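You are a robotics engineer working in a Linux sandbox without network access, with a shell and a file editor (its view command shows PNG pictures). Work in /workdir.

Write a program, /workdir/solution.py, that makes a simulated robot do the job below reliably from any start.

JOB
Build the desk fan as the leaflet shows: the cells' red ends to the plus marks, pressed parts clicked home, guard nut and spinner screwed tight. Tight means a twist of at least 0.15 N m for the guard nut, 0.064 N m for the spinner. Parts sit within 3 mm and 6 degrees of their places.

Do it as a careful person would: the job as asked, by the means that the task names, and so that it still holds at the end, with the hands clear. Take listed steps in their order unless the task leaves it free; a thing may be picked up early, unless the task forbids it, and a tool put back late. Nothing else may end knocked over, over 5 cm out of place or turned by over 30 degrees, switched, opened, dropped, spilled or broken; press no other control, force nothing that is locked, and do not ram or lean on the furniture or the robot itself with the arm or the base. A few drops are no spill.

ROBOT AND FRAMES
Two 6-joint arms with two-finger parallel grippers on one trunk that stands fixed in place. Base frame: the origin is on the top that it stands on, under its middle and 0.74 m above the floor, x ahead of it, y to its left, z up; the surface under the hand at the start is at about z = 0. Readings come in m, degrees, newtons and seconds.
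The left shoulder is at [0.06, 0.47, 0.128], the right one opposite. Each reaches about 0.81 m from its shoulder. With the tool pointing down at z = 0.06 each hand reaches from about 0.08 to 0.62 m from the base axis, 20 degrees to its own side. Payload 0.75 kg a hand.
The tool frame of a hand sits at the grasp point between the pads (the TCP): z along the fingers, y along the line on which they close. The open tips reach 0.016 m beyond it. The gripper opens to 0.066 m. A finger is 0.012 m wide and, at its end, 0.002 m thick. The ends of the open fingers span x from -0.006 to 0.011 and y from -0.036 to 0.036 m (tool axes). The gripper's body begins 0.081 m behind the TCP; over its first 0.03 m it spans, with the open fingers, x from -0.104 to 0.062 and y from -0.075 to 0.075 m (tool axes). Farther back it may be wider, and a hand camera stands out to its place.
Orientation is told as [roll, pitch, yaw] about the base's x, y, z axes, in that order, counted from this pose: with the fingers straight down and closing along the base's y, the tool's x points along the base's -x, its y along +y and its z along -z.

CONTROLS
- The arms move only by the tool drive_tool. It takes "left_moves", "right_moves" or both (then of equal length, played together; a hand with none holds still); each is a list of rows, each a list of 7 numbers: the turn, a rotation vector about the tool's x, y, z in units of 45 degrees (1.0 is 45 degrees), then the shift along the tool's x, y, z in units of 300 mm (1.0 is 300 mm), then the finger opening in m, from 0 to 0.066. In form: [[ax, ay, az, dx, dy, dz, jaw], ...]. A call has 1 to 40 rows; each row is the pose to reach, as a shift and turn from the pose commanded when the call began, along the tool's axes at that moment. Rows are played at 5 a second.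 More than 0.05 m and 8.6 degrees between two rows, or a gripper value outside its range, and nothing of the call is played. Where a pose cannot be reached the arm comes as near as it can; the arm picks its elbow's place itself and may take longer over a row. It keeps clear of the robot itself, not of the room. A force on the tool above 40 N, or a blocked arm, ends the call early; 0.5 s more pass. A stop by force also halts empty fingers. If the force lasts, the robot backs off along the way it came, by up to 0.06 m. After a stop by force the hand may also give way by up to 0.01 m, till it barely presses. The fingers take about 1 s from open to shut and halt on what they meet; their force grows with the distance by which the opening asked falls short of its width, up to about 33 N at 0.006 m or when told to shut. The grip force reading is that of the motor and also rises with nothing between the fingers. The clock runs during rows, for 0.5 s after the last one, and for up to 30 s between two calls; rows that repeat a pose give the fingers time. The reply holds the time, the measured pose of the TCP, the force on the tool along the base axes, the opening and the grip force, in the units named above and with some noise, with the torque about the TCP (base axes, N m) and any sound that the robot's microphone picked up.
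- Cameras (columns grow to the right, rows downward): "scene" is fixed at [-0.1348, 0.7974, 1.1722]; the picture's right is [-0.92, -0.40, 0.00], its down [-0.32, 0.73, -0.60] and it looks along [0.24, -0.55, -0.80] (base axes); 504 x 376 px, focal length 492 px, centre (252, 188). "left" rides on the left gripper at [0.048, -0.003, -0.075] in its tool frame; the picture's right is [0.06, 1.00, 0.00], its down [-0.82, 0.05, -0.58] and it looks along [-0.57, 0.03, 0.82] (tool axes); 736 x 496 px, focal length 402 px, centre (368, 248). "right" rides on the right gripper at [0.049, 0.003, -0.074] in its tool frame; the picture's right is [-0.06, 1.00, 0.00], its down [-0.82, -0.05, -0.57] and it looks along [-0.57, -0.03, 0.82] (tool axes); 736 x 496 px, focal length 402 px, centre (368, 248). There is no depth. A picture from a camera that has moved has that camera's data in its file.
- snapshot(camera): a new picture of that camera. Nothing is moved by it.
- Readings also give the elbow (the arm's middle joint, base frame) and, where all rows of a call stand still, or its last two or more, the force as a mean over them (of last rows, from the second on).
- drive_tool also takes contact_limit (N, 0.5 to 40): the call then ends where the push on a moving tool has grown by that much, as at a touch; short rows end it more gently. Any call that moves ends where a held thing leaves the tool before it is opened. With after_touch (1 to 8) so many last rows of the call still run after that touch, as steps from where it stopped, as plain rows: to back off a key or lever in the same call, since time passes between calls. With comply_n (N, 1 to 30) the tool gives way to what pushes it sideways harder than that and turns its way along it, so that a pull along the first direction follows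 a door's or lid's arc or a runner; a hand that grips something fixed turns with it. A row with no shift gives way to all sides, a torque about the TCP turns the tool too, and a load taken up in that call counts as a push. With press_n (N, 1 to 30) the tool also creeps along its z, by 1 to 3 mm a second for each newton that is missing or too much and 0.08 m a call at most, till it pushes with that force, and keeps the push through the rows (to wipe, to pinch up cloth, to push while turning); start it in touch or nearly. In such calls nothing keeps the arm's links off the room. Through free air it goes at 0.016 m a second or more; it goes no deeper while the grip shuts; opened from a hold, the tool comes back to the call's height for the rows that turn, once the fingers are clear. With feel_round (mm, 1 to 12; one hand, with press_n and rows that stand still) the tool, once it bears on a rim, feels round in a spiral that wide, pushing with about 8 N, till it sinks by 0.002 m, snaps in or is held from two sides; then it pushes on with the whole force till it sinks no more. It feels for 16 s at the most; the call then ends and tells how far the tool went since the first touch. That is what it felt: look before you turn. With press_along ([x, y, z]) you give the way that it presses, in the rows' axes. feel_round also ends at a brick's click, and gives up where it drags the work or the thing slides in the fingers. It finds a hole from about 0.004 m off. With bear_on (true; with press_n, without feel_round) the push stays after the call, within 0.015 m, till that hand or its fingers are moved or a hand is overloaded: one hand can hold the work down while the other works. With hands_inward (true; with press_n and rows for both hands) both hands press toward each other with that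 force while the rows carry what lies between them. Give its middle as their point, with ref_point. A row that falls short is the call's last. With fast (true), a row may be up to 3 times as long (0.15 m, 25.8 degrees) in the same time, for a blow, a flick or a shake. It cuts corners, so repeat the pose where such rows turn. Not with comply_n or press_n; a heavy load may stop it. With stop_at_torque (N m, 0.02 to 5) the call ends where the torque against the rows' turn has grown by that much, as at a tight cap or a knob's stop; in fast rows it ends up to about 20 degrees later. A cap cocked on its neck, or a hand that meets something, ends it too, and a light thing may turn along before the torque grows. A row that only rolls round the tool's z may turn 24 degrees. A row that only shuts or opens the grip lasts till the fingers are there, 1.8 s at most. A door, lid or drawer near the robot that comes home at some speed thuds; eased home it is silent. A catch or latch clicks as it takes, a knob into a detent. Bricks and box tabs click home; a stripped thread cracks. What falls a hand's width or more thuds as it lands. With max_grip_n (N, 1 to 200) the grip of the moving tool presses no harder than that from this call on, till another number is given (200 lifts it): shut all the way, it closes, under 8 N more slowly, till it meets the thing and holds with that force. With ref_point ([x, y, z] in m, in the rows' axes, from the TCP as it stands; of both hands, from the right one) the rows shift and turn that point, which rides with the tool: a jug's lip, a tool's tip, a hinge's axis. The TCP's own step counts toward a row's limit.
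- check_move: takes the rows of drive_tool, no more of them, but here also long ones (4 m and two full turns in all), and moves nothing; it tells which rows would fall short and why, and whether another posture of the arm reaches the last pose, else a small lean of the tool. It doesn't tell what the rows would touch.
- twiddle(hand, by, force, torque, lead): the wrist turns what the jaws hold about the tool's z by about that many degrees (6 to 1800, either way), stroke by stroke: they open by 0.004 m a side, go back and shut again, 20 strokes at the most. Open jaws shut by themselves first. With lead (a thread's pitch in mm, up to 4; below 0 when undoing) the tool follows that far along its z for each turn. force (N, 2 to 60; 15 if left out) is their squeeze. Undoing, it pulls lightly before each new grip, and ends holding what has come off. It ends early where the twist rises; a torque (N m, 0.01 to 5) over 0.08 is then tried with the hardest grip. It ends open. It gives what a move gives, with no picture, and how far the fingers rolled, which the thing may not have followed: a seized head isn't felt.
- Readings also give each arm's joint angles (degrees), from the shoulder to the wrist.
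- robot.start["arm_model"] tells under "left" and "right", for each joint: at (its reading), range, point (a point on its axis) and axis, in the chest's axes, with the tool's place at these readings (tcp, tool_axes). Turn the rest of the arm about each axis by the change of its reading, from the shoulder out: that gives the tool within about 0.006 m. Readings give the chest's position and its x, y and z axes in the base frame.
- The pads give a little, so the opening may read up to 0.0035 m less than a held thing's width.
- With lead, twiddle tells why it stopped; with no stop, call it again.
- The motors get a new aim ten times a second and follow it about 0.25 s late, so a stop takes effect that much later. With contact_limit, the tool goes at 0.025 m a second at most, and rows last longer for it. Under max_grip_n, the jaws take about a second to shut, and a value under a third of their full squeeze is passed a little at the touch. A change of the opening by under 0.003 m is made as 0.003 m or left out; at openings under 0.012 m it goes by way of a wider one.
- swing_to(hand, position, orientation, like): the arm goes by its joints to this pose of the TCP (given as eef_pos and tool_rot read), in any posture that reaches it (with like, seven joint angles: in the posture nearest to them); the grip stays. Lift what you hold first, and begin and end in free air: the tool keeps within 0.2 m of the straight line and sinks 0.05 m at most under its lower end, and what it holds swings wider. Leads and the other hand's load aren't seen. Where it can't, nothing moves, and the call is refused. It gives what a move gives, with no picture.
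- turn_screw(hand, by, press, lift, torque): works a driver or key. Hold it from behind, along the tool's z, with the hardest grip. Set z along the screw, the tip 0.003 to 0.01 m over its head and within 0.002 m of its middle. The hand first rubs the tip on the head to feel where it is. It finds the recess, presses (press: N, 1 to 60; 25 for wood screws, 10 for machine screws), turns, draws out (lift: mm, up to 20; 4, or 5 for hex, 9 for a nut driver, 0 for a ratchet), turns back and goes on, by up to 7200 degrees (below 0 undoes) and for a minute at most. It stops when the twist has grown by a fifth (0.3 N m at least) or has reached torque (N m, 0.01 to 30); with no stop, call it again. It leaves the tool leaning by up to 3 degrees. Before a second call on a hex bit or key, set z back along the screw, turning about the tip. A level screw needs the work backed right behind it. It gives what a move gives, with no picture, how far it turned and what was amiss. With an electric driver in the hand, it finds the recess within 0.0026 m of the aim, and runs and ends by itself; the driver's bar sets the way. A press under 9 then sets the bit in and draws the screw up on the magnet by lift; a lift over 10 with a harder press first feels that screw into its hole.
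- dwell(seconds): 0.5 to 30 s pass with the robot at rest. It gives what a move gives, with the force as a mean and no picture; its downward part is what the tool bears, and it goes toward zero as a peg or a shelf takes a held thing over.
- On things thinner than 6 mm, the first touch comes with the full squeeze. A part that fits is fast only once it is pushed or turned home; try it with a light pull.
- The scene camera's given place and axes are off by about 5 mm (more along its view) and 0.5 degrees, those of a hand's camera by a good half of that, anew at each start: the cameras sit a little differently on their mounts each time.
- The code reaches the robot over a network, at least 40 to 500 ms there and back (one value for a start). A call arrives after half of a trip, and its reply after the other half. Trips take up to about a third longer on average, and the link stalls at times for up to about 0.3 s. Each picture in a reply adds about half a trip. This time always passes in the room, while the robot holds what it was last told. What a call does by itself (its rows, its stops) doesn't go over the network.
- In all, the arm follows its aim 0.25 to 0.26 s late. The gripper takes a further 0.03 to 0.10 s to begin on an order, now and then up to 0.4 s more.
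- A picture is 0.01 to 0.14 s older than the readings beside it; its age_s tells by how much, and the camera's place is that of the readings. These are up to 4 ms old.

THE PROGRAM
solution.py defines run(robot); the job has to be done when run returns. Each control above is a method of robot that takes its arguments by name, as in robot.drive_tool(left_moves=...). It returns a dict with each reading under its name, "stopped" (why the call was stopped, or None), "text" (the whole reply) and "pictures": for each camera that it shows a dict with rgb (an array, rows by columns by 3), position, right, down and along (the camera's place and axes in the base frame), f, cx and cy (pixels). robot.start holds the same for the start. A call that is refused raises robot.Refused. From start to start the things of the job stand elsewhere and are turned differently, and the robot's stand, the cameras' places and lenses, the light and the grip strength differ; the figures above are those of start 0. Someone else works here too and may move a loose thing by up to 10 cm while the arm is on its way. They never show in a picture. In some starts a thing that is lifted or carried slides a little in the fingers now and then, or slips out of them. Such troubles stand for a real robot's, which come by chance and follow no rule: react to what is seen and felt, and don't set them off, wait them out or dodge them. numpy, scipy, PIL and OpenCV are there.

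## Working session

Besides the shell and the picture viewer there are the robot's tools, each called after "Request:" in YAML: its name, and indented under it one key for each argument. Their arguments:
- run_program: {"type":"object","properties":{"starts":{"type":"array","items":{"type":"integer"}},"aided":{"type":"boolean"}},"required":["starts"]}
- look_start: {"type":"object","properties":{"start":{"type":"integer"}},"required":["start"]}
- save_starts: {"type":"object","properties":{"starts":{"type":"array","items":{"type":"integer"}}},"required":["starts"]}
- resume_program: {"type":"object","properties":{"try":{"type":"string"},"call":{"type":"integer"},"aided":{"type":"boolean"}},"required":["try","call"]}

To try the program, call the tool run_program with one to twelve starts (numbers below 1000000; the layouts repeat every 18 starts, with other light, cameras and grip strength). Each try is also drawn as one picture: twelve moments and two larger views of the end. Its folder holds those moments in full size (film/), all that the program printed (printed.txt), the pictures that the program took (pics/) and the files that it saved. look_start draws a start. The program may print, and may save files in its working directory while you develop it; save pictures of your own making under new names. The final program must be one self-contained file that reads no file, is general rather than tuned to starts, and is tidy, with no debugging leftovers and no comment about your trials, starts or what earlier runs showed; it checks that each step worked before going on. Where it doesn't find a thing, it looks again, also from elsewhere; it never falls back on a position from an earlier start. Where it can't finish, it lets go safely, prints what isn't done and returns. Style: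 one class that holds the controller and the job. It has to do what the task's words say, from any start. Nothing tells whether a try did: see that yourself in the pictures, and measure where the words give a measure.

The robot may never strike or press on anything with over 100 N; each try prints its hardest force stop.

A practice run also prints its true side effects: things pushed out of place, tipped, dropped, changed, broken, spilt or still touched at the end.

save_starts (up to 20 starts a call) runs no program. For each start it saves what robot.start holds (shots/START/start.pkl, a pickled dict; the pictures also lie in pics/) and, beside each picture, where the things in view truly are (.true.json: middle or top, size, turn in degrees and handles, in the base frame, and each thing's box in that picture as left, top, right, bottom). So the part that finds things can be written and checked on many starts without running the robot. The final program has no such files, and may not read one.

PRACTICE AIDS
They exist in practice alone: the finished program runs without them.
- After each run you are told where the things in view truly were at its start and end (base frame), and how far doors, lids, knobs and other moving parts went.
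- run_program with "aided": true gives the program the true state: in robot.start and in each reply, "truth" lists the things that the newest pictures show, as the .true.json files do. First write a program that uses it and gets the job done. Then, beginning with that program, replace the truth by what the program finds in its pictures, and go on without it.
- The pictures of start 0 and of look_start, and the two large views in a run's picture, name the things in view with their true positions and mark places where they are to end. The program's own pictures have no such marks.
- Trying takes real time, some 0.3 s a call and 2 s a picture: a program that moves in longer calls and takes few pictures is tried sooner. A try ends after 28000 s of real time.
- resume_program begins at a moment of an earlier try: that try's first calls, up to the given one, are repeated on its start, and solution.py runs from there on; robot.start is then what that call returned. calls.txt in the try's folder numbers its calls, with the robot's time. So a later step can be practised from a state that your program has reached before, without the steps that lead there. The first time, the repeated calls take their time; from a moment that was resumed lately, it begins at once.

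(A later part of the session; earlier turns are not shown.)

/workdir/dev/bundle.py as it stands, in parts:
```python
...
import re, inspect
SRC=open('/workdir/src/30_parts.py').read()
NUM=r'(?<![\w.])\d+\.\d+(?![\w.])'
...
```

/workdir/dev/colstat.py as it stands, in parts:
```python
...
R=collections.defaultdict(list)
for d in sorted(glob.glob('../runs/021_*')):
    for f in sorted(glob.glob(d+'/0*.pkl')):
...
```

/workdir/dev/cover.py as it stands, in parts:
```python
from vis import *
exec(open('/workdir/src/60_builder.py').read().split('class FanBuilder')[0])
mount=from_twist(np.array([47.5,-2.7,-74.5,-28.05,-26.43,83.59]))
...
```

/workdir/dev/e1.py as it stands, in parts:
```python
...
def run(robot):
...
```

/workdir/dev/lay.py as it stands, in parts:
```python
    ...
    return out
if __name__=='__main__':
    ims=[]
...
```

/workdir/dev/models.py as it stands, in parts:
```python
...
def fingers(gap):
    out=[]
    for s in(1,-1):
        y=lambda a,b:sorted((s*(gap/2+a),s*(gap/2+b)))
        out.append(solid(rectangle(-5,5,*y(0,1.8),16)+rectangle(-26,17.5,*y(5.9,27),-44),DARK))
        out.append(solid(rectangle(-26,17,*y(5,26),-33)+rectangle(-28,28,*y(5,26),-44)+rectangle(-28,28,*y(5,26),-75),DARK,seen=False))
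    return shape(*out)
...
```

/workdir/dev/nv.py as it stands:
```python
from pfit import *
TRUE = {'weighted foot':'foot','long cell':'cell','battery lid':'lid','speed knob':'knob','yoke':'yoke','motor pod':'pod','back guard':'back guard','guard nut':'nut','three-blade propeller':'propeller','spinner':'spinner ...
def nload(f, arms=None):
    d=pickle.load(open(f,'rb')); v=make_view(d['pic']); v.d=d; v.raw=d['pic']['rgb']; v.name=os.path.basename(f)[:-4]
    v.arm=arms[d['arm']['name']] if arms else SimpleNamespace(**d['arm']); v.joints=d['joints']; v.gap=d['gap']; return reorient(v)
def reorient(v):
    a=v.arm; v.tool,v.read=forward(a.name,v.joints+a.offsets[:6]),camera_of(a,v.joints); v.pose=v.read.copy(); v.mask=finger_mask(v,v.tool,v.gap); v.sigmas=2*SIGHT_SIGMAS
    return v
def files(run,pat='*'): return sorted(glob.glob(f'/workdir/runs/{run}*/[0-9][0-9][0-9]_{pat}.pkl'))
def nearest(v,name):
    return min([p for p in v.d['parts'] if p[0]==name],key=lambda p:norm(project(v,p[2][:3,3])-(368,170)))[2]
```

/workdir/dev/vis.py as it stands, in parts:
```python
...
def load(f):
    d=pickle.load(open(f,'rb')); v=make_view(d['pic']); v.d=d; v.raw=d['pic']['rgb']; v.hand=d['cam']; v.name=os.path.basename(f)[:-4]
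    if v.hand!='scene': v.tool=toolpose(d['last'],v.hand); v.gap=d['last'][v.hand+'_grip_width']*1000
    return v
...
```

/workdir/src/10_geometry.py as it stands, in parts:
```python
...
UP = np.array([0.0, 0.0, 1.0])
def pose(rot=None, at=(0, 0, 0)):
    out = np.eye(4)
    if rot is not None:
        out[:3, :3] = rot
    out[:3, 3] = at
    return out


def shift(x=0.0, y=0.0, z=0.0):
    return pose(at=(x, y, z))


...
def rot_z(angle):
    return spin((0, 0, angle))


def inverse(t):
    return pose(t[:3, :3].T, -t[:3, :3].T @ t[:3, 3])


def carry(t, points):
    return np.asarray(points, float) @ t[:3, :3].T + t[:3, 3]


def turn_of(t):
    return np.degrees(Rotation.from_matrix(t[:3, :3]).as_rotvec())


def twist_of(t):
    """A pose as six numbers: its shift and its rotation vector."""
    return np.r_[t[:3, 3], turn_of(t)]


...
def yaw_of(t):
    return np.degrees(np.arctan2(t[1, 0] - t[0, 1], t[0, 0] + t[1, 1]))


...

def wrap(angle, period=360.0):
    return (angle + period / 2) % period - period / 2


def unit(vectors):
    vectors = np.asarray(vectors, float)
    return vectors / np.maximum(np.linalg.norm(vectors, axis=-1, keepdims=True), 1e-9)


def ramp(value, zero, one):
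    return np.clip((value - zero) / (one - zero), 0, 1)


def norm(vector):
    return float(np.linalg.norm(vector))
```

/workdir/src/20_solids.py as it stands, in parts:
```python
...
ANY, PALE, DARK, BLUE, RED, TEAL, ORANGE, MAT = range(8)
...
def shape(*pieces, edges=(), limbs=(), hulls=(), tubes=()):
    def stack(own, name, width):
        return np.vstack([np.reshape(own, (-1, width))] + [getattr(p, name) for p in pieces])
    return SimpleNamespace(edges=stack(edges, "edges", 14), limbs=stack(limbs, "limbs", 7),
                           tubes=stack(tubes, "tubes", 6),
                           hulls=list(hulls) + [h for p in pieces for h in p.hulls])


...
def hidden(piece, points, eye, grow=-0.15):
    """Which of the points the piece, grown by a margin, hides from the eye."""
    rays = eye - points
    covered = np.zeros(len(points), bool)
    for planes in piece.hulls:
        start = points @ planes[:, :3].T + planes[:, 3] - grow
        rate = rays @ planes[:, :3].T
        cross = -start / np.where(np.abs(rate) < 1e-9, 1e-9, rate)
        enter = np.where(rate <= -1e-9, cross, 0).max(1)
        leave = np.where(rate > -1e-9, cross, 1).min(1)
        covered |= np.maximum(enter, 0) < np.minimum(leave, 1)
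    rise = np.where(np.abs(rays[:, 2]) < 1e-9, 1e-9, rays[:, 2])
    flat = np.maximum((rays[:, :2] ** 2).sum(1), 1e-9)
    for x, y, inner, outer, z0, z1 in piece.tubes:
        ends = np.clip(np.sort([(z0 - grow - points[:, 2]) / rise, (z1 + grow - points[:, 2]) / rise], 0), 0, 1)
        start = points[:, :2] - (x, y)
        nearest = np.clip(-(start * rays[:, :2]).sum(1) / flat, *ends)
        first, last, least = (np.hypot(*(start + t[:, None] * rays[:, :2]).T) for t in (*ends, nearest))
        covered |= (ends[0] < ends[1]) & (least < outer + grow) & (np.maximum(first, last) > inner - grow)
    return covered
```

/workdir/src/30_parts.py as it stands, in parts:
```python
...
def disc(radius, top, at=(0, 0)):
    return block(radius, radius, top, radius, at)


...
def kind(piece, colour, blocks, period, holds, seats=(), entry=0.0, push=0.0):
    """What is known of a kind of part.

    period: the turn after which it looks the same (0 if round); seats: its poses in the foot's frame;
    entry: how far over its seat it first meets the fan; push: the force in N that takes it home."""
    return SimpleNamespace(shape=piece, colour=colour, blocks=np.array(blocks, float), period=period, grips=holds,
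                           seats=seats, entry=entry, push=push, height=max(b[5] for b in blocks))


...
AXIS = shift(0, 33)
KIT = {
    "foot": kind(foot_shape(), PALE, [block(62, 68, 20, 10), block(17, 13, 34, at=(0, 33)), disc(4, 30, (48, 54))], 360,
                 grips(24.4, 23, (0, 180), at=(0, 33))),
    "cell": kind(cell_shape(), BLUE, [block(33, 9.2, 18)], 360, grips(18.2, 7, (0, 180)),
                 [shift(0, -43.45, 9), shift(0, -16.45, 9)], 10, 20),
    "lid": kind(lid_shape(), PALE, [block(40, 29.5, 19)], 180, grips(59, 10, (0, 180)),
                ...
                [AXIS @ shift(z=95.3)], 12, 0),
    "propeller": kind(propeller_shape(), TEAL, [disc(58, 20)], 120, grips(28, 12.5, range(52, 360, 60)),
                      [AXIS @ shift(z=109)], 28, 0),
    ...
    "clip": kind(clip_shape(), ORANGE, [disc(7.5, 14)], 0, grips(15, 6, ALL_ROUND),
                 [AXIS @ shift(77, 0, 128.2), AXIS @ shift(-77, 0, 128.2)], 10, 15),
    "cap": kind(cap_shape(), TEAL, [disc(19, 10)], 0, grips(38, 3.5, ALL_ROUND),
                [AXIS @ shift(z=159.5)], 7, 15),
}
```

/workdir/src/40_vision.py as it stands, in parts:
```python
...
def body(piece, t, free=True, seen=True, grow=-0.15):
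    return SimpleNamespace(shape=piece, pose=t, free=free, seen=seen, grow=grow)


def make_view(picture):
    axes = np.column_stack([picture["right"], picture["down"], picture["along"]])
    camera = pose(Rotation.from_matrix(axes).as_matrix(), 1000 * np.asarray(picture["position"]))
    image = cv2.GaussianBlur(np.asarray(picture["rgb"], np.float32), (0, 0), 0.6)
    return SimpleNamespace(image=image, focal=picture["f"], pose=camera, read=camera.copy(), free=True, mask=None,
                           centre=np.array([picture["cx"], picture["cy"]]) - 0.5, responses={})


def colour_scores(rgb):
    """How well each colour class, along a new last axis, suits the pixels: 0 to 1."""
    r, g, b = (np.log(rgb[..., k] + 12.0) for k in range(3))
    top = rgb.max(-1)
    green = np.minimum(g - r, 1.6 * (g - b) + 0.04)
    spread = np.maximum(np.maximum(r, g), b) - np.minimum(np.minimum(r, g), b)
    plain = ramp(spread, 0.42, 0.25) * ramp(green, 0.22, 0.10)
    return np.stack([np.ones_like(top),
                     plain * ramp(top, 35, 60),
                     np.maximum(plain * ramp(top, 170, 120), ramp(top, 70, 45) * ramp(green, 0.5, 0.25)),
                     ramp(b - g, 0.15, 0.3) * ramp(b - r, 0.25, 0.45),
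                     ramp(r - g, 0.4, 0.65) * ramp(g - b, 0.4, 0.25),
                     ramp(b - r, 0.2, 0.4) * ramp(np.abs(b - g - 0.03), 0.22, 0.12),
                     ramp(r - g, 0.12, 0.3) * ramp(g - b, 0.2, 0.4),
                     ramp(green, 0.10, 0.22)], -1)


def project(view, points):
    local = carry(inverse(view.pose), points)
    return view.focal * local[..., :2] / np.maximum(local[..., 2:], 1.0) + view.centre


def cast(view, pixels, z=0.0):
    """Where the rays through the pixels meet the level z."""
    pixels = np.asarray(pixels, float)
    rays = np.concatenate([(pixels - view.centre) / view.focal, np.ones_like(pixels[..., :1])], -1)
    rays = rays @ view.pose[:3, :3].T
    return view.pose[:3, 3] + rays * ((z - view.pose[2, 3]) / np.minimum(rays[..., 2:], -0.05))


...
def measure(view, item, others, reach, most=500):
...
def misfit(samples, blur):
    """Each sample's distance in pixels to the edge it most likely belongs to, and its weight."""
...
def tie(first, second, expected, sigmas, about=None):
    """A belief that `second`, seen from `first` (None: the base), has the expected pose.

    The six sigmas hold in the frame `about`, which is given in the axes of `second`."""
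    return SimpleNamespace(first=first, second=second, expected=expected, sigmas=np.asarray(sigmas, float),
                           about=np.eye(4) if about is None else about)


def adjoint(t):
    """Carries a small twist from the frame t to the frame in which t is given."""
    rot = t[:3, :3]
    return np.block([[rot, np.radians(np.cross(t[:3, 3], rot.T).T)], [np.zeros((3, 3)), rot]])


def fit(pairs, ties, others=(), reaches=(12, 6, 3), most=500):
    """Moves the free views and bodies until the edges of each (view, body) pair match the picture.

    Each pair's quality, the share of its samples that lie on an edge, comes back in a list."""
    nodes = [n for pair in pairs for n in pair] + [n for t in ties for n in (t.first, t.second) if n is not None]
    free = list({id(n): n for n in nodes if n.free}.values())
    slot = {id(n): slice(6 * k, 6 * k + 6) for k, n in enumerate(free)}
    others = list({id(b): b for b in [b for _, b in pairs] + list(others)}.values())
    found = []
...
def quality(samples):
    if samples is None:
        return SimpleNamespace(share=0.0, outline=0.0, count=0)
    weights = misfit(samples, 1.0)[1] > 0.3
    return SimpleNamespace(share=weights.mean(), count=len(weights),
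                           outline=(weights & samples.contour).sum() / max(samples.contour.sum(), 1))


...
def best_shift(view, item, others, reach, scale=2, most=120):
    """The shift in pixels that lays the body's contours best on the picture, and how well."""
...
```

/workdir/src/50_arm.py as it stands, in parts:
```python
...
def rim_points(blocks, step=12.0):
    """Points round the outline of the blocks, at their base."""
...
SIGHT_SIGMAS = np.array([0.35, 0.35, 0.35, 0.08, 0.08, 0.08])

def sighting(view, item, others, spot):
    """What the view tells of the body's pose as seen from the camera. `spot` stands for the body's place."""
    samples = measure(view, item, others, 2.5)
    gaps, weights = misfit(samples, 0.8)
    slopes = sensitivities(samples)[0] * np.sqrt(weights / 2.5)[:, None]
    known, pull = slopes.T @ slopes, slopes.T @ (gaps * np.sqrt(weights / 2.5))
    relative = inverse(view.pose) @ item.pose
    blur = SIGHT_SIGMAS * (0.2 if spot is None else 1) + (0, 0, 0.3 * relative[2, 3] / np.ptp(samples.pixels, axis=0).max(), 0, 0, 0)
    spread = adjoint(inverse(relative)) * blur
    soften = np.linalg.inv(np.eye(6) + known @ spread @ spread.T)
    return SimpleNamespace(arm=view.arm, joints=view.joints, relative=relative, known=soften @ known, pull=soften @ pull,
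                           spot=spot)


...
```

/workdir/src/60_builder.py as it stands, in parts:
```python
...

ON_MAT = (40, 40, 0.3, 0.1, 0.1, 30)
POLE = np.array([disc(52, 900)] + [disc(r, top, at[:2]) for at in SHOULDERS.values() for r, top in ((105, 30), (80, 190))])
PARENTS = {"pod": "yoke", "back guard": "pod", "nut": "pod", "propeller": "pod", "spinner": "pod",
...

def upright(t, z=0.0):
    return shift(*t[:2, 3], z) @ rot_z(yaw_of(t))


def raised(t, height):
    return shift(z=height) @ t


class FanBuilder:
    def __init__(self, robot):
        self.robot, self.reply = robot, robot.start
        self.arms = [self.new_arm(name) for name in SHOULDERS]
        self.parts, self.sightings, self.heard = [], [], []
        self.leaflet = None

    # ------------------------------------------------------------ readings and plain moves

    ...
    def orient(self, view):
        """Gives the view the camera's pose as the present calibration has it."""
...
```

```bash
cd /workdir; python - <<'E'
import re
p='src/30_parts.py'; s=open(p).read()
s=s.replace('''    return SimpleNamespace(shape=piece, colour=colour, blocks=np.array(blocks, float), period=period, grips=holds,
                           seats=seats, entry=entry, push=push, height=max(b[5] for b in blocks))''',
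'''    blocks = np.array(blocks, float)
    radius = (np.hypot(*(np.abs(blocks[:, :2]) + blocks[:, 2:4] - blocks[:, 4:5]).T) + blocks[:, 4]).max()
    return SimpleNamespace(shape=piece, colour=colour, blocks=blocks, period=period, grips=holds, seats=seats,
                           entry=entry, push=push, height=blocks[:, 5].max(), radius=radius, core=blocks[0, 2:4].min())''')
s=s.replace('[disc(58, 20)], 120','[disc(16, 20), disc(57, 13)], 120')
s=s.replace('shift(77, 0, 128.2), AXIS @ shift(-77, 0, 128.2)], 10, 15','shift(77, 0, 129.6), AXIS @ shift(-77, 0, 129.6)], 8, 15').replace('shift(z=159.5)','shift(z=160.0)')
open(p,'w').write(s)
p='src/40_vision.py'; s=open(p).read()
s=s.replace('''ramp(r - g, 0.12, 0.3) * ramp(g - b, 0.2, 0.4),''','''np.maximum(ramp(r - g, 0.12, 0.3), ramp(rgb[..., 0], 235, 250)) * ramp(g - b, 0.2, 0.4),''')
s=s.replace('''- 0.5, responses={})''','''- 0.5, responses={}, classes=None)''')
open(p,'w').write(s)
E
cat > src/45_search.py <<'E'
# ---------------------------------------------------------------- searching

WORK_AREA = np.array([(20, -522), (690, 522)])
ON_MAT = (40, 40, 0.3, 0.1, 0.1, 30)


def classes_of(view):
    """Each pixel's colour class. What is neither mat nor coloured counts as pale."""
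    if view.classes is None:
        scores = colour_scores(view.image)
        scores[..., [ANY, DARK]], scores[..., PALE] = 0, 0.45
        view.classes = scores.argmax(2).astype(np.uint8)
        mat = (view.classes == MAT) & (view.mask == 0)
        view.level = np.median(view.image[..., 1][mat]) if mat.any() else 100.0
    return view.classes


def pixels_in_view(view, points):
    """The rows and columns of the points, and which of them the view shows."""
    columns, rows = np.round(project(view, points)).astype(int).T
    height, width = view.mask.shape
    shown = (rows >= 0) & (rows < height) & (columns >= 0) & (columns < width)
    shown &= (points - view.pose[:3, 3]) @ view.pose[:3, 2] > 15
    at = np.where(shown, rows, 0), np.where(shown, columns, 0)
    return at, shown & (view.mask[at] == 0)


def cover(view, things, margin=3):
    """The pixels that the things may hide."""
    mask = np.zeros(view.mask.shape, np.uint8)
    for thing in things:
        for bound in thing.kind.blocks:
            rim = rim_points([bound])
            points = carry(thing.pose, np.vstack([rim, rim + UP * bound[5]]))
            points = points[(points - view.pose[:3, 3]) @ view.pose[:3, 2] > 15]
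            if len(points) > 2:
                corners = np.round(np.clip(project(view, points), -5000, 5000)).astype(np.int32)
                cv2.fillConvexPoly(mask, cv2.convexHull(corners), 1)
    return cv2.dilate(mask, np.ones((2 * margin + 1, 2 * margin + 1)))


def seeds(view, colour, known):
    """The middles of the patches of a colour that nothing known explains: (pixel, radius), the widest first."""
    classes = classes_of(view)
    patches = classes == colour
    if colour == PALE:
        _, holes, stats, _ = cv2.connectedComponentsWithStats(np.uint8(~patches & (view.mask == 0)), connectivity=4)
        patches = patches | (stats[holes, cv2.CC_STAT_AREA] < 900 * (view.focal / view.pose[2, 3]) ** 2)
    patches = np.uint8(patches & (view.mask == 0) & (cover(view, known) == 0))
    depth = cv2.distanceTransform(np.pad(patches, 1), cv2.DIST_L2, 5)[1:-1, 1:-1]
    rows, columns = np.nonzero((depth > 3) & (depth == cv2.dilate(depth, np.ones((7, 7)))))
    found = []
    for k in np.argsort(-depth[rows, columns]):
        pixel = np.array([columns[k], rows[k]])
        if all(norm(pixel - other) > 1.2 * radius + 3 for other, radius in found):
            found.append((pixel, depth[rows[k], columns[k]]))
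    return found


def mat_round(view, point, radius):
    """The share of a circle round the point on which the mat shows."""
    at, shown = pixels_in_view(view, point + rim_points(np.array([disc(radius, 0)]), radius / 6))
    return ((classes_of(view)[at] == MAT) & shown).sum() / max(shown.sum(), 8)


def shows_probes(view, sort, t):
    """Whether the telling places of a part at this pose have their colours."""
    for point, colour in sort.probes:
        at, shown = pixels_in_view(view, carry(t, [point]))
        seen, bright = classes_of(view)[at][0], view.image[at].max() / view.level
        if colour == DARK:
            right = seen == PALE and bright < 1.25
        else:
            right = seen == colour and (colour != PALE or bright > 1.0)
        if shown[0] and not right:
            return False
    return True


def slide(view, item, others, reach):
    """Shifts a body over the mat, by so many pixels at most, to where it matches the picture best."""
    middle = carry(item.pose, item.shape.edges[:, :3].mean(0))
    pixels, worth = best_shift(view, item, others, reach)
    item.pose = shift(*cast(view, project(view, middle) + pixels, middle[2]) - middle) @ item.pose
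    return worth


def settle(view, item, others):
    """Fits a body that stands on the mat. Its pose comes back as the camera's reading has it."""
    level = item.pose[2, 3]
    ties = [tie(None, item, upright(item.pose, level), ON_MAT), tie(None, view, view.read, view.sigmas)]
    found = fit([(view, item)], ties, others, (10, 6, 3) if view.sigmas[3:].max() < 1 else (16, 12, 8, 5, 3))[0]
    found.good = found.count > 15 and found.share > 0.5 and found.outline > 0.7
    found.pose = upright(view.read @ inverse(view.pose) @ item.pose, level)
    found.body, found.camera = item, view.pose
    found.sighting = sighting(view, item, others) if found.good and found.share > 0.6 and found.count > 40 else None
    view.pose = view.read.copy()
    return found


def try_kind(view, name, point, scale, others):
    """The best fit of a kind of part near a point, or None. The view has `scale` pixels to a mm there."""
    sort, starts = KIT[name], []
    for yaw in np.arange(0, sort.period or 1, 15):
        item = body(sort.shape, shift(*point[:2]) @ rot_z(yaw))
        starts.append((slide(view, item, others, scale * (8 + sort.radius - 0.8 * sort.core)), item))
    starts.sort(key=lambda start: -start[0])
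    fits = []
    for worth, item in starts[:5 if sort.period == 360 else 2]:
        if worth > max(0.25, 0.7 * starts[0][0]):
            found = settle(view, item, others)
            found.name, found.kind, found.score = name, sort, found.share + found.outline
            view.pose = found.camera
            if found.good and shows_probes(view, sort, item.pose) and shown_share(view, item) > 0.6:
                fits.append(found)
            view.pose = view.read.copy()
    return max(fits, key=lambda found: found.score, default=None)


def shown_share(view, item):
    return pixels_in_view(view, carry(item.pose, item.shape.edges[::5, :3]))[1].mean()


def hunt(view, names, known):
    """The parts of the named kinds that the view shows, beside those that are known."""
    finds = []
    for colour in {PALE if KIT[name].colour == DARK else KIT[name].colour for name in names}:
        for pixel, radius in seeds(view, colour, known):
            others = [body(thing.kind.shape, thing.pose, free=False, grow=1.5) for thing in known + finds]
            if finds and cover(view, finds)[pixel[1], pixel[0]]:
                continue
            fits = []
            for name in names:
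                sort = KIT[name]
                point = cast(view, pixel, min(sort.blocks[0, 5] / 2, 20))
                scale = view.focal / carry(inverse(view.pose), point)[2]
                if ((PALE if sort.colour == DARK else sort.colour) == colour and scale > 0.6
                        and 0.55 * sort.core - 1 < radius / scale < 1.4 * sort.core + 3
                        and (WORK_AREA[0] < point[:2]).all() and (point[:2] < WORK_AREA[1]).all()
                        and mat_round(view, point, 1.1 * sort.radius + 6) > 0.2):
                    fits.append(try_kind(view, name, point, scale, others))
            if any(fits):
                finds.append(max(filter(None, fits), key=lambda found: found.score))
    return finds


E
python - <<'E'
p='/workdir/src/10_geometry.py'; s=open(p).read()
s=s.replace('''def wrap(''','''def upright(t, z=0.0):
    return shift(*t[:2, 3], z) @ rot_z(yaw_of(t))


def raised(t, height):
    return shift(z=height) @ t


def wrap(''')
open(p,'w').write(s)
p='/workdir/src/60_builder.py'; s=open(p).read()
a=s.index('def upright('); b=s.index('class FanBuilder'); s=s[:a]+s[b:]
s=s.replace('ON_MAT = (40, 40, 0.3, 0.1, 0.1, 30)\n','')
open(p,'w').write(s)
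p='/workdir/src/50_arm.py'; s=open(p).read()
s=s.replace('''def sighting(view, item, others, spot):
    """What the view tells of the body's pose as seen from the camera. `spot` stands for the body's place."""''','''def sighting(view, item, others, noise=SIGHT_SIGMAS):
    """What the view tells of the body's pose as seen from the camera.

    Its `spot` is to stand for the body's place on the mat; it stays None for the fingers."""''')
s=s.replace("SIGHT_SIGMAS * (0.2 if spot is None else 1) +","noise +").replace("spot=spot)","spot=None)")
open(p,'w').write(s)
p='/workdir/src/30_parts.py'; s=open(p).read()
s=s.replace('''
}
''','''
}
for name, probes in {"foot": [((x, y, 8.7), RED) for x, y in ((6, -47.5), (18, -12.3))], "lid": [((0, 0, 18), PALE)],
                     "knob": [((0, 4, 14), DARK)], "spinner": [((0, 0, 16), PALE)], "cap": [((0, 0, 10), TEAL)],
                     "back guard": [((0, 0, 1), MAT)], "front guard": [((0, 10, 35), PALE)]}.items():
    KIT[name].probes = probes
''').replace("core=blocks[0, 2:4].min())","core=blocks[0, 2:4].min(), probes=[])")
open(p,'w').write(s)
E
cd dev; cat > det.py <<'E'
from nv import *
import lay,collections
exec(open('/workdir/src/60_builder.py').read())
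def tp(t): return shift(t['centre'][0]*1000, t['centre'][1]*1000, 4 if t['name']=='long cell' and t['centre'][2]>.011 else 0) @ rot_z(t['yaw'])
def setup(d):
    s=FanBuilder.__new__(FanBuilder); s.parts=[]; s.sightings=[]; arms={}; views=[]; T=[]
    for f in sorted(glob.glob(d+'/0*.pkl')):
        x=pickle.load(open(f,'rb')); a=arms.setdefault(x['arm']['name'],SimpleNamespace(**x['arm'])); views.append(s.orient(nload(f,arms)))
        for t in x['truth']:
            if not any(o['name']==t['name'] and norm(np.subtract(o['centre'],t['centre']))<.01 for o in T): T.append(t)
    s.arms=list(arms.values()); return s,views,T
def err(f,T):
    c=[t for t in T if TRUE.get(t['name'])==f.name]
    if not c: return np.array([999,999,999])
    t=min(c,key=lambda t:norm((tp(t)-f.pose)[:2,3])); return np.r_[(f.pose-tp(t))[:2,3],wrap(yaw_of(f.pose)-t['yaw'],KIT[f.name].period or 1e-9)]
if __name__=='__main__':
  for d in sorted(glob.glob('../runs/021_*'))[int(sys.argv[1]):int(sys.argv[2])]:
    s,views,T=setup(d); t0=time.time()
    for v in views:
        F=hunt(v,list(KIT),[])
        print(d[-3:],v.name[:5],'%.1f'%(time.time()-t0),' | '.join('%s %.2f %.2f %d %s'%(f.name,f.share,f.outline,f.count,err(f,T).round().astype(int)) for f in F))
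E
python det.py 0 1
```

```text
100 001_l 15.2 foot 0.97 0.97 500 [-14 -22  -1] | back guard 0.93 0.98 500 [-10 -23  -1] | yoke 0.79 0.94 334 [-11 -18  -1] | spinner 0.58 0.74 190 [-256  716    0] | cell 0.88 0.98 231 [ -6 -20   0] | propeller 0.74 0.73 482 [ -6 -28  -1]
100 002_l 25.0 back guard 0.89 0.96 500 [  2 -18  -1] | foot 0.92 0.88 500 [ -1 -17  -1] | knob 0.89 0.98 183 [  6 -22   0] | knob 0.90 0.94 42 [  7 -22   0] | cell 0.89 0.99 218 [  3 -16  -1] | propeller 0.96 0.96 500 [  9 -21  -1]
100 003_l 34.8 back guard 0.93 0.95 500 [-8 -2 -2] | foot 0.97 0.96 500 [-13   0  -2] | lid 0.90 0.89 358 [-1  4 -2] | knob 0.80 0.90 152 [0 1 0] | cell 0.99 0.99 198 [-6  4 -3] | cell 0.81 0.98 134 [-8  8 -2] | propeller 0.90 0.90 500 [ 2 -4 -2]
100 004_l 42.5 back guard 0.86 0.90 500 [ 2  3 -1] | lid 0.96 0.96 450 [10  9 -2] | knob 0.84 0.98 183 [12  5  0] | cell 0.86 0.96 218 [ 1  6 -3] | propeller 0.99 0.99 500 [12  1 -2]
100 005_l 51.5 back guard 0.88 0.94 500 [-5 -5 -2] | lid 0.93 0.91 333 [ 2  0 -2] | nut 0.70 0.86 330 [-13   5   0] | yoke 0.90 0.93 500 [-6  3 -1] | knob 0.96 0.91 153 [ 1 -4  0] | cell 0.99 0.99 192 [-4 -1 -2] | cell 0.78 0.84 237 [-11   6  -2]
100 006_l 65.2 foot 0.97 0.95 500 [ 1 -4 -2] | front guard 0.91 0.92 500 [-5 -5 -2] | nut 0.65 0.87 338 [-1  5  0] | yoke 0.94 0.94 333 [ 8  3 -1] | knob 0.87 1.00 97 [14 -9  0] | cell 0.84 0.92 232 [ 8 -3 -2] | cell 0.88 0.98 231 [-3  0 -3]
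100 007_r 68.4 front guard 0.90 0.92 500 [-1  4  1] | lid 0.80 0.75 379 [ 314 -434   74] | lid 0.88 0.87 293 [ 322 -532   66] | spinner 0.75 1.00 180 [1 2 0] | cap 0.75 0.78 272 [-1  4  0] | clip 0.72 1.00 130 [1 1 0]
100 008_r 71.1 front guard 0.94 0.97 500 [ 1  3 42] | lid 0.72 0.73 322 [ 313 -459   66] | spinner 0.74 1.00 186 [1 3 0] | clip 0.67 1.00 90 [ 0 -1  0] | clip 0.66 1.00 128 [-1  2  0]
100 009_r 78.5 front guard 0.93 0.93 500 [-4 -2  0] | pod 0.86 0.94 500 [-6 -3  0] | nut 0.88 0.95 327 [-7  3  0] | spinner 0.72 0.99 188 [-5  0  0] | cap 0.97 0.95 281 [-8  3  0]
100 010_r 81.0 pod 0.83 0.96 500 [-2 -6  0] | spinner 0.69 0.98 187 [-2 -3  0] | cap 0.98 0.95 222 [-6  2  0] | clip 0.69 1.00 131 [-5 -4  0] | clip 0.71 1.00 128 [-8  0  0]
100 011_r 84.9 lid 0.73 0.84 335 [ 302 -573  -24] | pod 0.84 0.94 500 [-5 -6  0] | nut 0.84 0.96 329 [-3  0  0] | nut 0.54 0.83 185 [274 -77   0] | spinner 0.68 1.00 186 [-3 -4  0] | cell 0.83 0.87 236 [-3 -3  0] | cap 0.95 0.92 300 [-4 -1  0]
100 012_r 91.0 front guard 0.91 0.96 500 [ 0 -5  0] | foot 0.95 0.93 500 [-1 -5  0] | nut 0.65 0.90 339 [-1 -4  0] | cell 0.81 0.91 226 [ 0 -4  0] | cap 0.91 0.84 293 [-2 -4  0]
```

```bash
cd /workdir/dev; python - <<'E' 2>&1 | cut -c1-150 | head -30
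from det import *
import cProfile,pstats
s,views,T=setup('../runs/021_start100')
cProfile.run('[hunt(v,list(KIT),[]) for v in views[:3]]','/tmp/p')
pstats.Stats('/tmp/p').sort_stats('cumtime').print_stats(20)
E
```

```text
Thu Dec 24 04:48:05 2026    /tmp/p

         19027664 function calls (17762708 primitive calls) in 43.984 seconds

   Ordered by: cumulative time
   List reduced from 254 to 20 due to restriction <20>

   ncalls  tottime  percall  cumtime  percall filename:lineno(function)
        1    0.000    0.000   43.984   43.984 {built-in method builtins.exec}
        1    0.000    0.000   43.983   43.983 <string>:1(<module>)
        3    0.022    0.007   43.983   14.661 /workdir/src/45_search.py:124(hunt)
      272    0.039    0.000   43.209    0.159 /workdir/src/45_search.py:101(try_kind)
      319    0.012    0.000   28.369    0.089 /workdir/src/45_search.py:88(settle)
      319    1.459    0.005   27.865    0.087 /workdir/src/40_vision.py:152(fit)
     3581    1.652    0.000   16.034    0.004 /workdir/src/40_vision.py:47(visible_edges)
     1934    0.045    0.000   14.635    0.008 /workdir/src/45_search.py:80(slide)
     1934    3.129    0.002   14.246    0.007 /workdir/src/40_vision.py:215(best_shift)
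     1647    0.048    0.000   12.783    0.008 /workdir/src/40_vision.py:107(measure)
    13136    4.457    0.000   10.661    0.001 /workdir/src/20_solids.py:118(hidden)
   351072    6.475    0.000    6.475    0.000 {method 'reduce' of 'numpy.ufunc' objects}
     1646    0.818    0.000    5.849    0.004 /workdir/src/40_vision.py:82(edge_candidates)
    38332    0.288    0.000    4.501    0.000 /workdir/src/40_vision.py:146(adjoint)
    19140    0.048    0.000    3.344    0.000 /workdir/src/10_geometry.py:58(twist_of)
    19140    0.940    0.000    2.904    0.000 /workdir/src/10_geometry.py:54(turn_of)
    77701    0.060    0.000    2.678    0.000 {method 'max' of 'numpy.ndarray' objects}
     9616    0.361    0.000    2.674    0.000 /workdir/src/40_vision.py:126(sensitivities)
```

```bash
cd /workdir; python - <<'E'
p='src/10_geometry.py'; s=open(p).read()
s=s.replace('''    return np.degrees(Rotation.from_matrix(t[:3, :3]).as_rotvec())
''','''    axis = np.array([t[2, 1] - t[1, 2], t[0, 2] - t[2, 0], t[1, 0] - t[0, 1]]) / 2
    cosine = (t[0, 0] + t[1, 1] + t[2, 2] - 1) / 2
    if cosine < -0.99:
        return np.degrees(Rotation.from_matrix(t[:3, :3]).as_rotvec())
    return np.degrees(axis / np.sinc(np.arctan2(norm(axis), cosine) / np.pi))
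''')
s=s.replace("return np.r_[t[:3, 3], turn_of(t)]","return np.concatenate([t[:3, 3], turn_of(t)])")
s=s.replace('''def upright(''','''def adjoint(t):
    """Carries a small twist from the frame t to the frame in which t is given."""
    out, (x, y, z) = np.zeros((6, 6)), np.radians(t[:3, 3])
    out[:3, :3] = out[3:, 3:] = t[:3, :3]
    out[:3, 3:] = np.array([[0, -z, y], [z, 0, -x], [-y, x, 0]]) @ t[:3, :3]
    return out


def upright(''')
open(p,'w').write(s)
p='src/40_vision.py'; s=open(p).read()
a=s.index('def adjoint('); b=s.index('def fit('); s=s[:a]+s[b:]
open(p,'w').write(s)
p='src/20_solids.py'; s=open(p).read()
s=s.replace('''    return SimpleNamespace(edges=stack(edges, "edges", 14), limbs=stack(limbs, "limbs", 7),
                           tubes=stack(tubes, "tubes", 6),
                           hulls=list(hulls) + [h for p in pieces for h in p.hulls])''','''    edges = stack(edges, "edges", 14)
    middle = (edges[:, :3].min(0) + edges[:, :3].max(0)) / 2 if len(edges) else np.zeros(3)
    return SimpleNamespace(edges=edges, limbs=stack(limbs, "limbs", 7), tubes=stack(tubes, "tubes", 6),
                           hulls=list(hulls) + [h for p in pieces for h in p.hulls], middle=middle,
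                           size=np.linalg.norm(edges[:, :3] - middle, axis=1).max(initial=0))''')
s=s.replace('''    covered = np.zeros(len(points), bool)
    for planes in piece.hulls:
        start = points @ planes[:, :3].T + planes[:, 3] - grow
        rate = rays @ planes[:, :3].T
        cross = -start / np.where(np.abs(rate) < 1e-9, 1e-9, rate)
        enter = np.where(rate <= -1e-9, cross, 0).max(1)
        leave = np.where(rate > -1e-9, cross, 1).min(1)
''','''    covered = np.zeros(len(points), bool)
    toward = eye - piece.middle
    if not len(points) or toward @ toward - (unit(rays) @ toward).max() ** 2 > (piece.size + 5) ** 2:
        return covered
    for planes in piece.hulls:
        start = planes[:, :3] @ points.T + planes[:, 3:] - grow
        rate = planes[:, :3] @ rays.T
        cross = -start / np.where(np.abs(rate) < 1e-9, 1e-9, rate)
        enter = np.where(rate <= -1e-9, cross, 0).max(0)
        leave = np.where(rate > -1e-9, cross, 1).min(0)
''')
open(p,'w').write(s)
p='src/45_search.py'; s=open(p).read()
s=s.replace("item.shape.edges[:, :3].mean(0))","item.shape.middle)")
s=s.replace("found.name, found.kind, found.score = name, sort, found.share + found.outline","found.name, found.kind, found.score, found.worth = name, sort, found.share + found.outline, worth")
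s=s.replace('''                    fits.append(try_kind(view, name, point, scale, others))
''','''                    fits.append(try_kind(view, name, point, scale, others))
                    if fits[-1]: fits[-1].dbg = mat_round(view, point, 1.1 * sort.radius + 6), radius / scale / sort.core, scale
''')
open(p,'w').write(s)
p='src/40_vision.py'; s=open(p).read()
s=s.replace('''        return SimpleNamespace(share=0.0, outline=0.0, count=0)
    weights = misfit(samples, 1.0)[1] > 0.3
    return SimpleNamespace(share=weights.mean(), count=len(weights),''','''        return SimpleNamespace(share=0.0, outline=0.0, count=0, samples=None)
    weights = misfit(samples, 1.0)[1] > 0.3
    return SimpleNamespace(share=weights.mean(), count=len(weights), samples=samples,''')
open(p,'w').write(s)
p='src/45_search.py'; s=open(p).read()
s=s.replace('''def slide(''','''def free_standing(view, samples):
    """The share of the contour that has the mat, or something as dark, right beside it."""
    beside = (samples.pixels + 4 * samples.normals)[samples.contour]
    columns, rows = np.clip(np.round(beside).astype(int), 0, np.array(view.mask.shape[::-1]) - 1).T
    return np.mean((classes_of(view)[rows, columns] == MAT) | (view.image[rows, columns].max(1) < view.level))


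def slide(''')
s=s.replace("                fits.append(found)","                fits.append(found); found.free = free_standing(view, found.samples)")
open(p,'w').write(s)
E
cd dev; cat > det2.py <<'E'
from det import *
R=[]
for d in sorted(glob.glob('../runs/021_*'))[int(sys.argv[1])::2]:
    s,views,T=setup(d); t0=time.time()
    for v in views:
        for f in hunt(v,list(KIT),[]): R.append((d[-3:],v.name[:5],f.name,f.share,f.outline,f.count,f.worth,f.free,*f.dbg,*err(f,T),*f.pose[:2,3]))
        v.responses={}
    print(d,time.time()-t0)
pickle.dump(R,open('/tmp/det%s.pkl'%sys.argv[1],'wb'))
E
export OMP_NUM_THREADS=1 OPENBLAS_NUM_THREADS=1; python det2.py 0 & python det2.py 1; wait; python - <<'E'
import pickle,numpy as np
np.set_printoptions(suppress=True,linewidth=200,precision=2)
R=pickle.load(open('/tmp/det0.pkl','rb'))+pickle.load(open('/tmp/det1.pkl','rb'))
print('share outline count worth free round core scale')
for n in sorted({r[2] for r in R}):
    A=np.array([r[3:] for r in R if r[2]==n]); ok=(np.hypot(A[:,8],A[:,9])<60); oky=ok&(abs(A[:,10])<12)
    print(n,ok.sum(),'wrong yaw',(ok&~oky).sum(),'false',(~ok).sum(),'min',A[oky,:8].min(0),'p10',np.percentile(A[oky,:8],10,axis=0)[[0,1,3,4,5]],'maxcore %.2f'%A[oky,6].max())
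    if (~ok).any(): print('      false p50',np.percentile(A[~ok,:8],50,axis=0),'max',A[~ok,:8].max(0))
E
```

```text
../runs/021_start100 58.62117910385132
../runs/021_start102 50.97456192970276
../runs/021_start101 49.63901472091675
../runs/021_start103 44.17070436477661
../runs/021_start106 47.78928327560425
../runs/021_start108 47.862420320510864
../runs/021_start113 41.96964383125305
../runs/021_start115 57.45846128463745Traceback (most recent call last):
  File "/workdir/dev/det2.py", line 6, in <module>
    for f in hunt(v,list(KIT),[]): R.append((d[-3:],v.name[:5],f.name,f.share,f.outline,f.count,f.worth,f.free,*f.dbg,*err(f,T),*f.pose[:2,3]))
             ~~~~^^^^^^^^^^^^^^^^
  File "/workdir/src/45_search.py", line 148, in hunt
    fits.append(try_kind(view, name, point, scale, others))
                ~~~~~~~~^^^^^^^^^^^^^^^^^^^^^^^^^^^^^^^^^^
  File "/workdir/src/45_search.py", line 118, in try_kind
    found = settle(view, item, others)
  File "/workdir/src/45_search.py", line 103, in settle
    found.sighting = sighting(view, item, others) if found.good and found.share > 0.6 and found.count > 40 else None
                     ~~~~~~~~^^^^^^^^^^^^^^^^^^^^
  File "/workdir/src/50_arm.py", line 142, in sighting
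    gaps, weights = misfit(samples, 0.8)
                    ~~~~~~^^^^^^^^^^^^^^
  File "/workdir/src/40_vision.py", line 119, in misfit
    pixels = project(samples.view, carry(samples.body.pose, samples.points))
                     ^^^^^^^^^^^^
AttributeError: 'NoneType' object has no attribute 'view'
Traceback (most recent call last):
  File "<stdin>", line 3, in <module>
FileNotFoundError: [Errno 2] No such file or directory: '/tmp/det0.pkl'
```

```bash
cd /workdir; python - <<'E'
p='src/50_arm.py'; s=open(p).read()
s=s.replace("def sighting(view, item, others, noise","def sighting(samples, noise").replace("    samples = measure(view, item, others, 2.5)\n","    view, item = samples.view, samples.body\n")
open(p,'w').write(s)
p='src/45_search.py'; s=open(p).read()
s=s.replace("sighting(view, item, others)","sighting(found.samples)")
s=s.replace("worth > max(0.25, 0.7","worth > max(0.3, 0.7")
open(p,'w').write(s)
E
cd dev; cat > det3.py <<'E'
import pickle,numpy as np
np.set_printoptions(suppress=True,linewidth=200,precision=2)
R=pickle.load(open('/tmp/det0.pkl','rb'))+pickle.load(open('/tmp/det1.pkl','rb'))
print('share outline count worth free round core scale')
for n in sorted({r[2] for r in R}):
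    A=np.array([r[3:] for r in R if r[2]==n]); ok=(np.hypot(A[:,8],A[:,9])<60); oky=ok&(abs(A[:,10])<12)
    print(n,ok.sum(),'wrong yaw',(ok&~oky).sum(),'false',(~ok).sum(),'min',A[oky,:8].min(0),'p10',np.percentile(A[oky,:8],10,axis=0)[[0,1,3,4,5]],'maxcore %.2f'%A[oky,6].max())
    if (~ok).any(): print('      false p50',np.percentile(A[~ok,:8],50,axis=0),'max',A[~ok,:8].max(0))
E
export OMP_NUM_THREADS=1 OPENBLAS_NUM_THREADS=1; python det2.py 0 >/dev/null & python det2.py 1; wait; python det3.py
```

```text
../runs/021_start101 40.23933792114258
../runs/021_start103 55.60871934890747
../runs/021_start106 48.08866500854492
../runs/021_start108 51.16085648536682
../runs/021_start113 50.72165060043335
../runs/021_start115 51.68131184577942
share outline count worth free round core scale
back guard 63 wrong yaw 8 false 0 min [  0.8    0.87 500.     0.57   0.65   0.53   0.67   0.87] p10 [0.87 0.94 0.65 0.69 0.72] maxcore 1.06
cap 46 wrong yaw 0 false 0 min [  0.52   0.78 168.     0.87   1.     0.9    0.68   0.78] p10 [0.53 0.86 0.94 1.   1.  ] maxcore 1.06
cell 96 wrong yaw 2 false 1 min [  0.68   0.74 104.     0.55   0.55   0.42   0.5    0.8 ] p10 [0.78 0.84 0.73 0.89 0.69] maxcore 1.32
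      false p50 [ 1.    1.   40.    0.86  0.9   0.87  0.48  0.82] max [ 1.    1.   40.    0.86  0.9   0.87  0.48  0.82]
clip 94 wrong yaw 0 false 0 min [ 0.52  0.77 71.    0.85  0.51  0.25  0.49  0.78] p10 [0.61 0.92 0.93 1.   0.8 ] maxcore 1.16
foot 40 wrong yaw 0 false 0 min [  0.91   0.86 500.     0.33   0.51   0.53   0.64   0.81] p10 [0.94 0.92 0.43 0.56 0.69] maxcore 1.09
front guard 51 wrong yaw 6 false 0 min [  0.86   0.86 500.     0.49   0.63   0.65   0.64   0.85] p10 [0.89 0.89 0.57 0.7  0.78] maxcore 1.01
knob 42 wrong yaw 0 false 13 min [ 0.72  0.9  30.    0.45  0.66  0.43  0.5   0.79] p10 [0.76 0.96 0.91 1.   0.93] maxcore 1.09
      false p50 [  0.8    0.87 142.     0.49   0.84   0.42   1.23   1.03] max [  0.94   0.9  184.     0.76   1.     0.94   1.53   1.28]
lid 43 wrong yaw 0 false 74 min [  0.77   0.8  227.     0.66   0.67   0.73   0.89   0.83] p10 [0.82 0.92 0.71 1.   0.88] maxcore 1.30
      false p50 [  0.77   0.76 291.     0.58   0.65   0.59   1.05   0.9 ] max [  0.93   0.99 450.     0.92   1.     0.88   1.49   1.31]
nut 42 wrong yaw 0 false 11 min [  0.6    0.82 202.     0.7    0.75   0.67   0.81   0.78] p10 [0.65 0.87 0.9  0.97 0.93] maxcore 1.14
      false p50 [  0.59   0.76 294.     0.52   0.74   0.5    1.04   0.96] max [  0.78   0.84 339.     0.6    1.     0.72   1.2    1.19]
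pod 44 wrong yaw 0 false 2 min [  0.68   0.75 463.     0.42   0.43   0.56   0.76   0.86] p10 [0.73 0.85 0.47 0.48 0.77] maxcore 1.16
      false p50 [  0.7    0.79 500.     0.5    0.58   0.58   1.01   0.89] max [  0.8    0.79 500.     0.64   0.69   0.77   1.06   0.9 ]
propeller 36 wrong yaw 0 false 0 min [  0.74   0.72 424.     0.41   0.77   0.65   0.84   0.8 ] p10 [0.93 0.93 0.54 0.84 0.71] maxcore 1.39
spinner 53 wrong yaw 0 false 37 min [ 0.53  0.85 97.    0.78  0.51  0.76  0.78  0.82] p10 [0.63 0.94 0.92 1.   0.82] maxcore 1.23
      false p50 [  0.65   0.78 161.     0.58   0.75   0.67   0.92   1.07] max [  0.93   1.   191.     0.95   1.     0.83   1.51   1.31]
yoke 53 wrong yaw 1 false 8 min [  0.71   0.83 193.     0.39   0.64   0.59   0.58   0.85] p10 [0.8  0.89 0.53 0.77 0.82] maxcore 1.50
      false p50 [  0.68   0.72 448.5    0.42   0.32   0.55   0.95   1.17] max [  0.79   0.84 500.     0.61   0.51   0.86   1.67   1.24]
```

```bash
cd /workdir/dev; python - <<'E'
import pickle,numpy as np
R=pickle.load(open('/tmp/det0.pkl','rb'))+pickle.load(open('/tmp/det1.pkl','rb'))
for r in R:
    A=np.array(r[3:]); false=np.hypot(A[8],A[9])>=60
    if (false and A[1]>.8 and A[4]>.7 and A[5]>.55 and A[3]>.55) or (not false and abs(A[10])>12 and 'guard' not in r[2]): print(*r[:3],A[:8].round(2).tolist(),A[10:].round().tolist())
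print([ (r[0],r[1],round(r[13])) for r in R if 'guard' in r[2] and abs(r[13])>12])
E
```

```text
100 011_r lid [0.73, 0.84, 335.0, 0.61, 0.79, 0.6, 1.28, 1.01] [-24.0, 559.0, -137.0]
104 005_l cell [1.0, 1.0, 40.0, 0.86, 0.9, 0.87, 0.48, 0.82] [-2.0, 201.0, -71.0]
104 011_r lid [0.85, 0.82, 340.0, 0.62, 0.78, 0.6, 1.44, 0.86] [-76.0, 276.0, -20.0]
107 002_l cell [0.82, 0.9, 201.0, 0.72, 0.83, 0.97, 1.01, 1.16] [179.0, 236.0, 392.0]
107 006_l spinner [0.52, 0.88, 169.0, 0.95, 0.92, 0.72, 0.97, 1.16] [-0.0, 396.0, 346.0]
107 012_r lid [0.87, 0.86, 161.0, 0.76, 0.78, 0.79, 0.71, 1.07] [-44.0, 370.0, 13.0]
111 007_r spinner [0.59, 0.84, 147.0, 0.61, 0.75, 0.83, 0.85, 1.07] [0.0, 187.0, -299.0]
111 011_r spinner [0.65, 0.81, 189.0, 0.75, 0.85, 0.69, 0.85, 0.99] [0.0, 368.0, -189.0]
114 001_l lid [0.79, 0.83, 242.0, 0.58, 0.72, 0.75, 1.27, 0.94] [17.0, 334.0, 40.0]
114 005_l lid [0.85, 0.82, 266.0, 0.73, 0.71, 0.78, 1.13, 0.9] [-77.0, 313.0, 59.0]
114 008_r lid [0.84, 0.83, 266.0, 0.73, 0.84, 0.73, 0.74, 1.18] [-64.0, 485.0, -173.0]
101 011_r lid [0.73, 0.85, 340.0, 0.64, 0.78, 0.66, 1.26, 1.06] [-24.0, 598.0, -181.0]
103 006_l knob [0.53, 0.87, 145.0, 0.76, 0.84, 0.88, 0.9, 0.95] [0.0, 242.0, -119.0]
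103 009_r yoke [0.81, 0.83, 226.0, 0.73, 0.72, 0.48, 0.66, 0.87] [-15.0, 258.0, -85.0]
103 012_r lid [0.88, 0.91, 152.0, 0.56, 0.97, 0.81, 0.86, 1.08] [-28.0, 418.0, 57.0]
106 009_r lid [0.93, 0.99, 136.0, 0.92, 1.0, 0.74, 0.77, 0.79] [-3.0, 432.0, -16.0]
106 012_r cell [0.84, 0.9, 152.0, 0.82, 0.84, 0.96, 1.15, 0.91] [178.0, 202.0, 153.0]
108 010_r knob [0.85, 0.9, 74.0, 0.57, 1.0, 0.94, 0.91, 0.9] [0.0, 271.0, -82.0]
108 012_r spinner [0.74, 0.82, 130.0, 0.6, 0.75, 0.68, 0.85, 1.07] [0.0, 412.0, 42.0]
113 001_l nut [0.53, 0.84, 212.0, 0.58, 0.74, 0.69, 0.71, 0.89] [0.0, 442.0, -35.0]
113 006_l spinner [0.61, 1.0, 161.0, 0.92, 1.0, 0.65, 1.0, 1.16] [-0.0, 388.0, 350.0]
115 002_l lid [0.84, 0.81, 222.0, 0.66, 0.77, 0.88, 1.1, 1.29] [68.0, 378.0, 124.0]
115 006_l spinner [0.5, 0.83, 187.0, 0.68, 0.8, 0.78, 1.04, 1.15] [-0.0, 442.0, 204.0]
[('102', '006_l', -66), ('107', '006_l', -62), ('111', '006_l', -89), ('114', '009_r', -51), ('114', '012_r', -84), ('101', '005_l', -16), ('101', '006_l', 55), ('101', '006_l', 75), ('101', '008_r', -79), ('103', '005_l', -64), ('106', '008_r', -63), ('106', '012_r', 78), ('108', '006_l', -67), ('113', '006_l', -68)]
```

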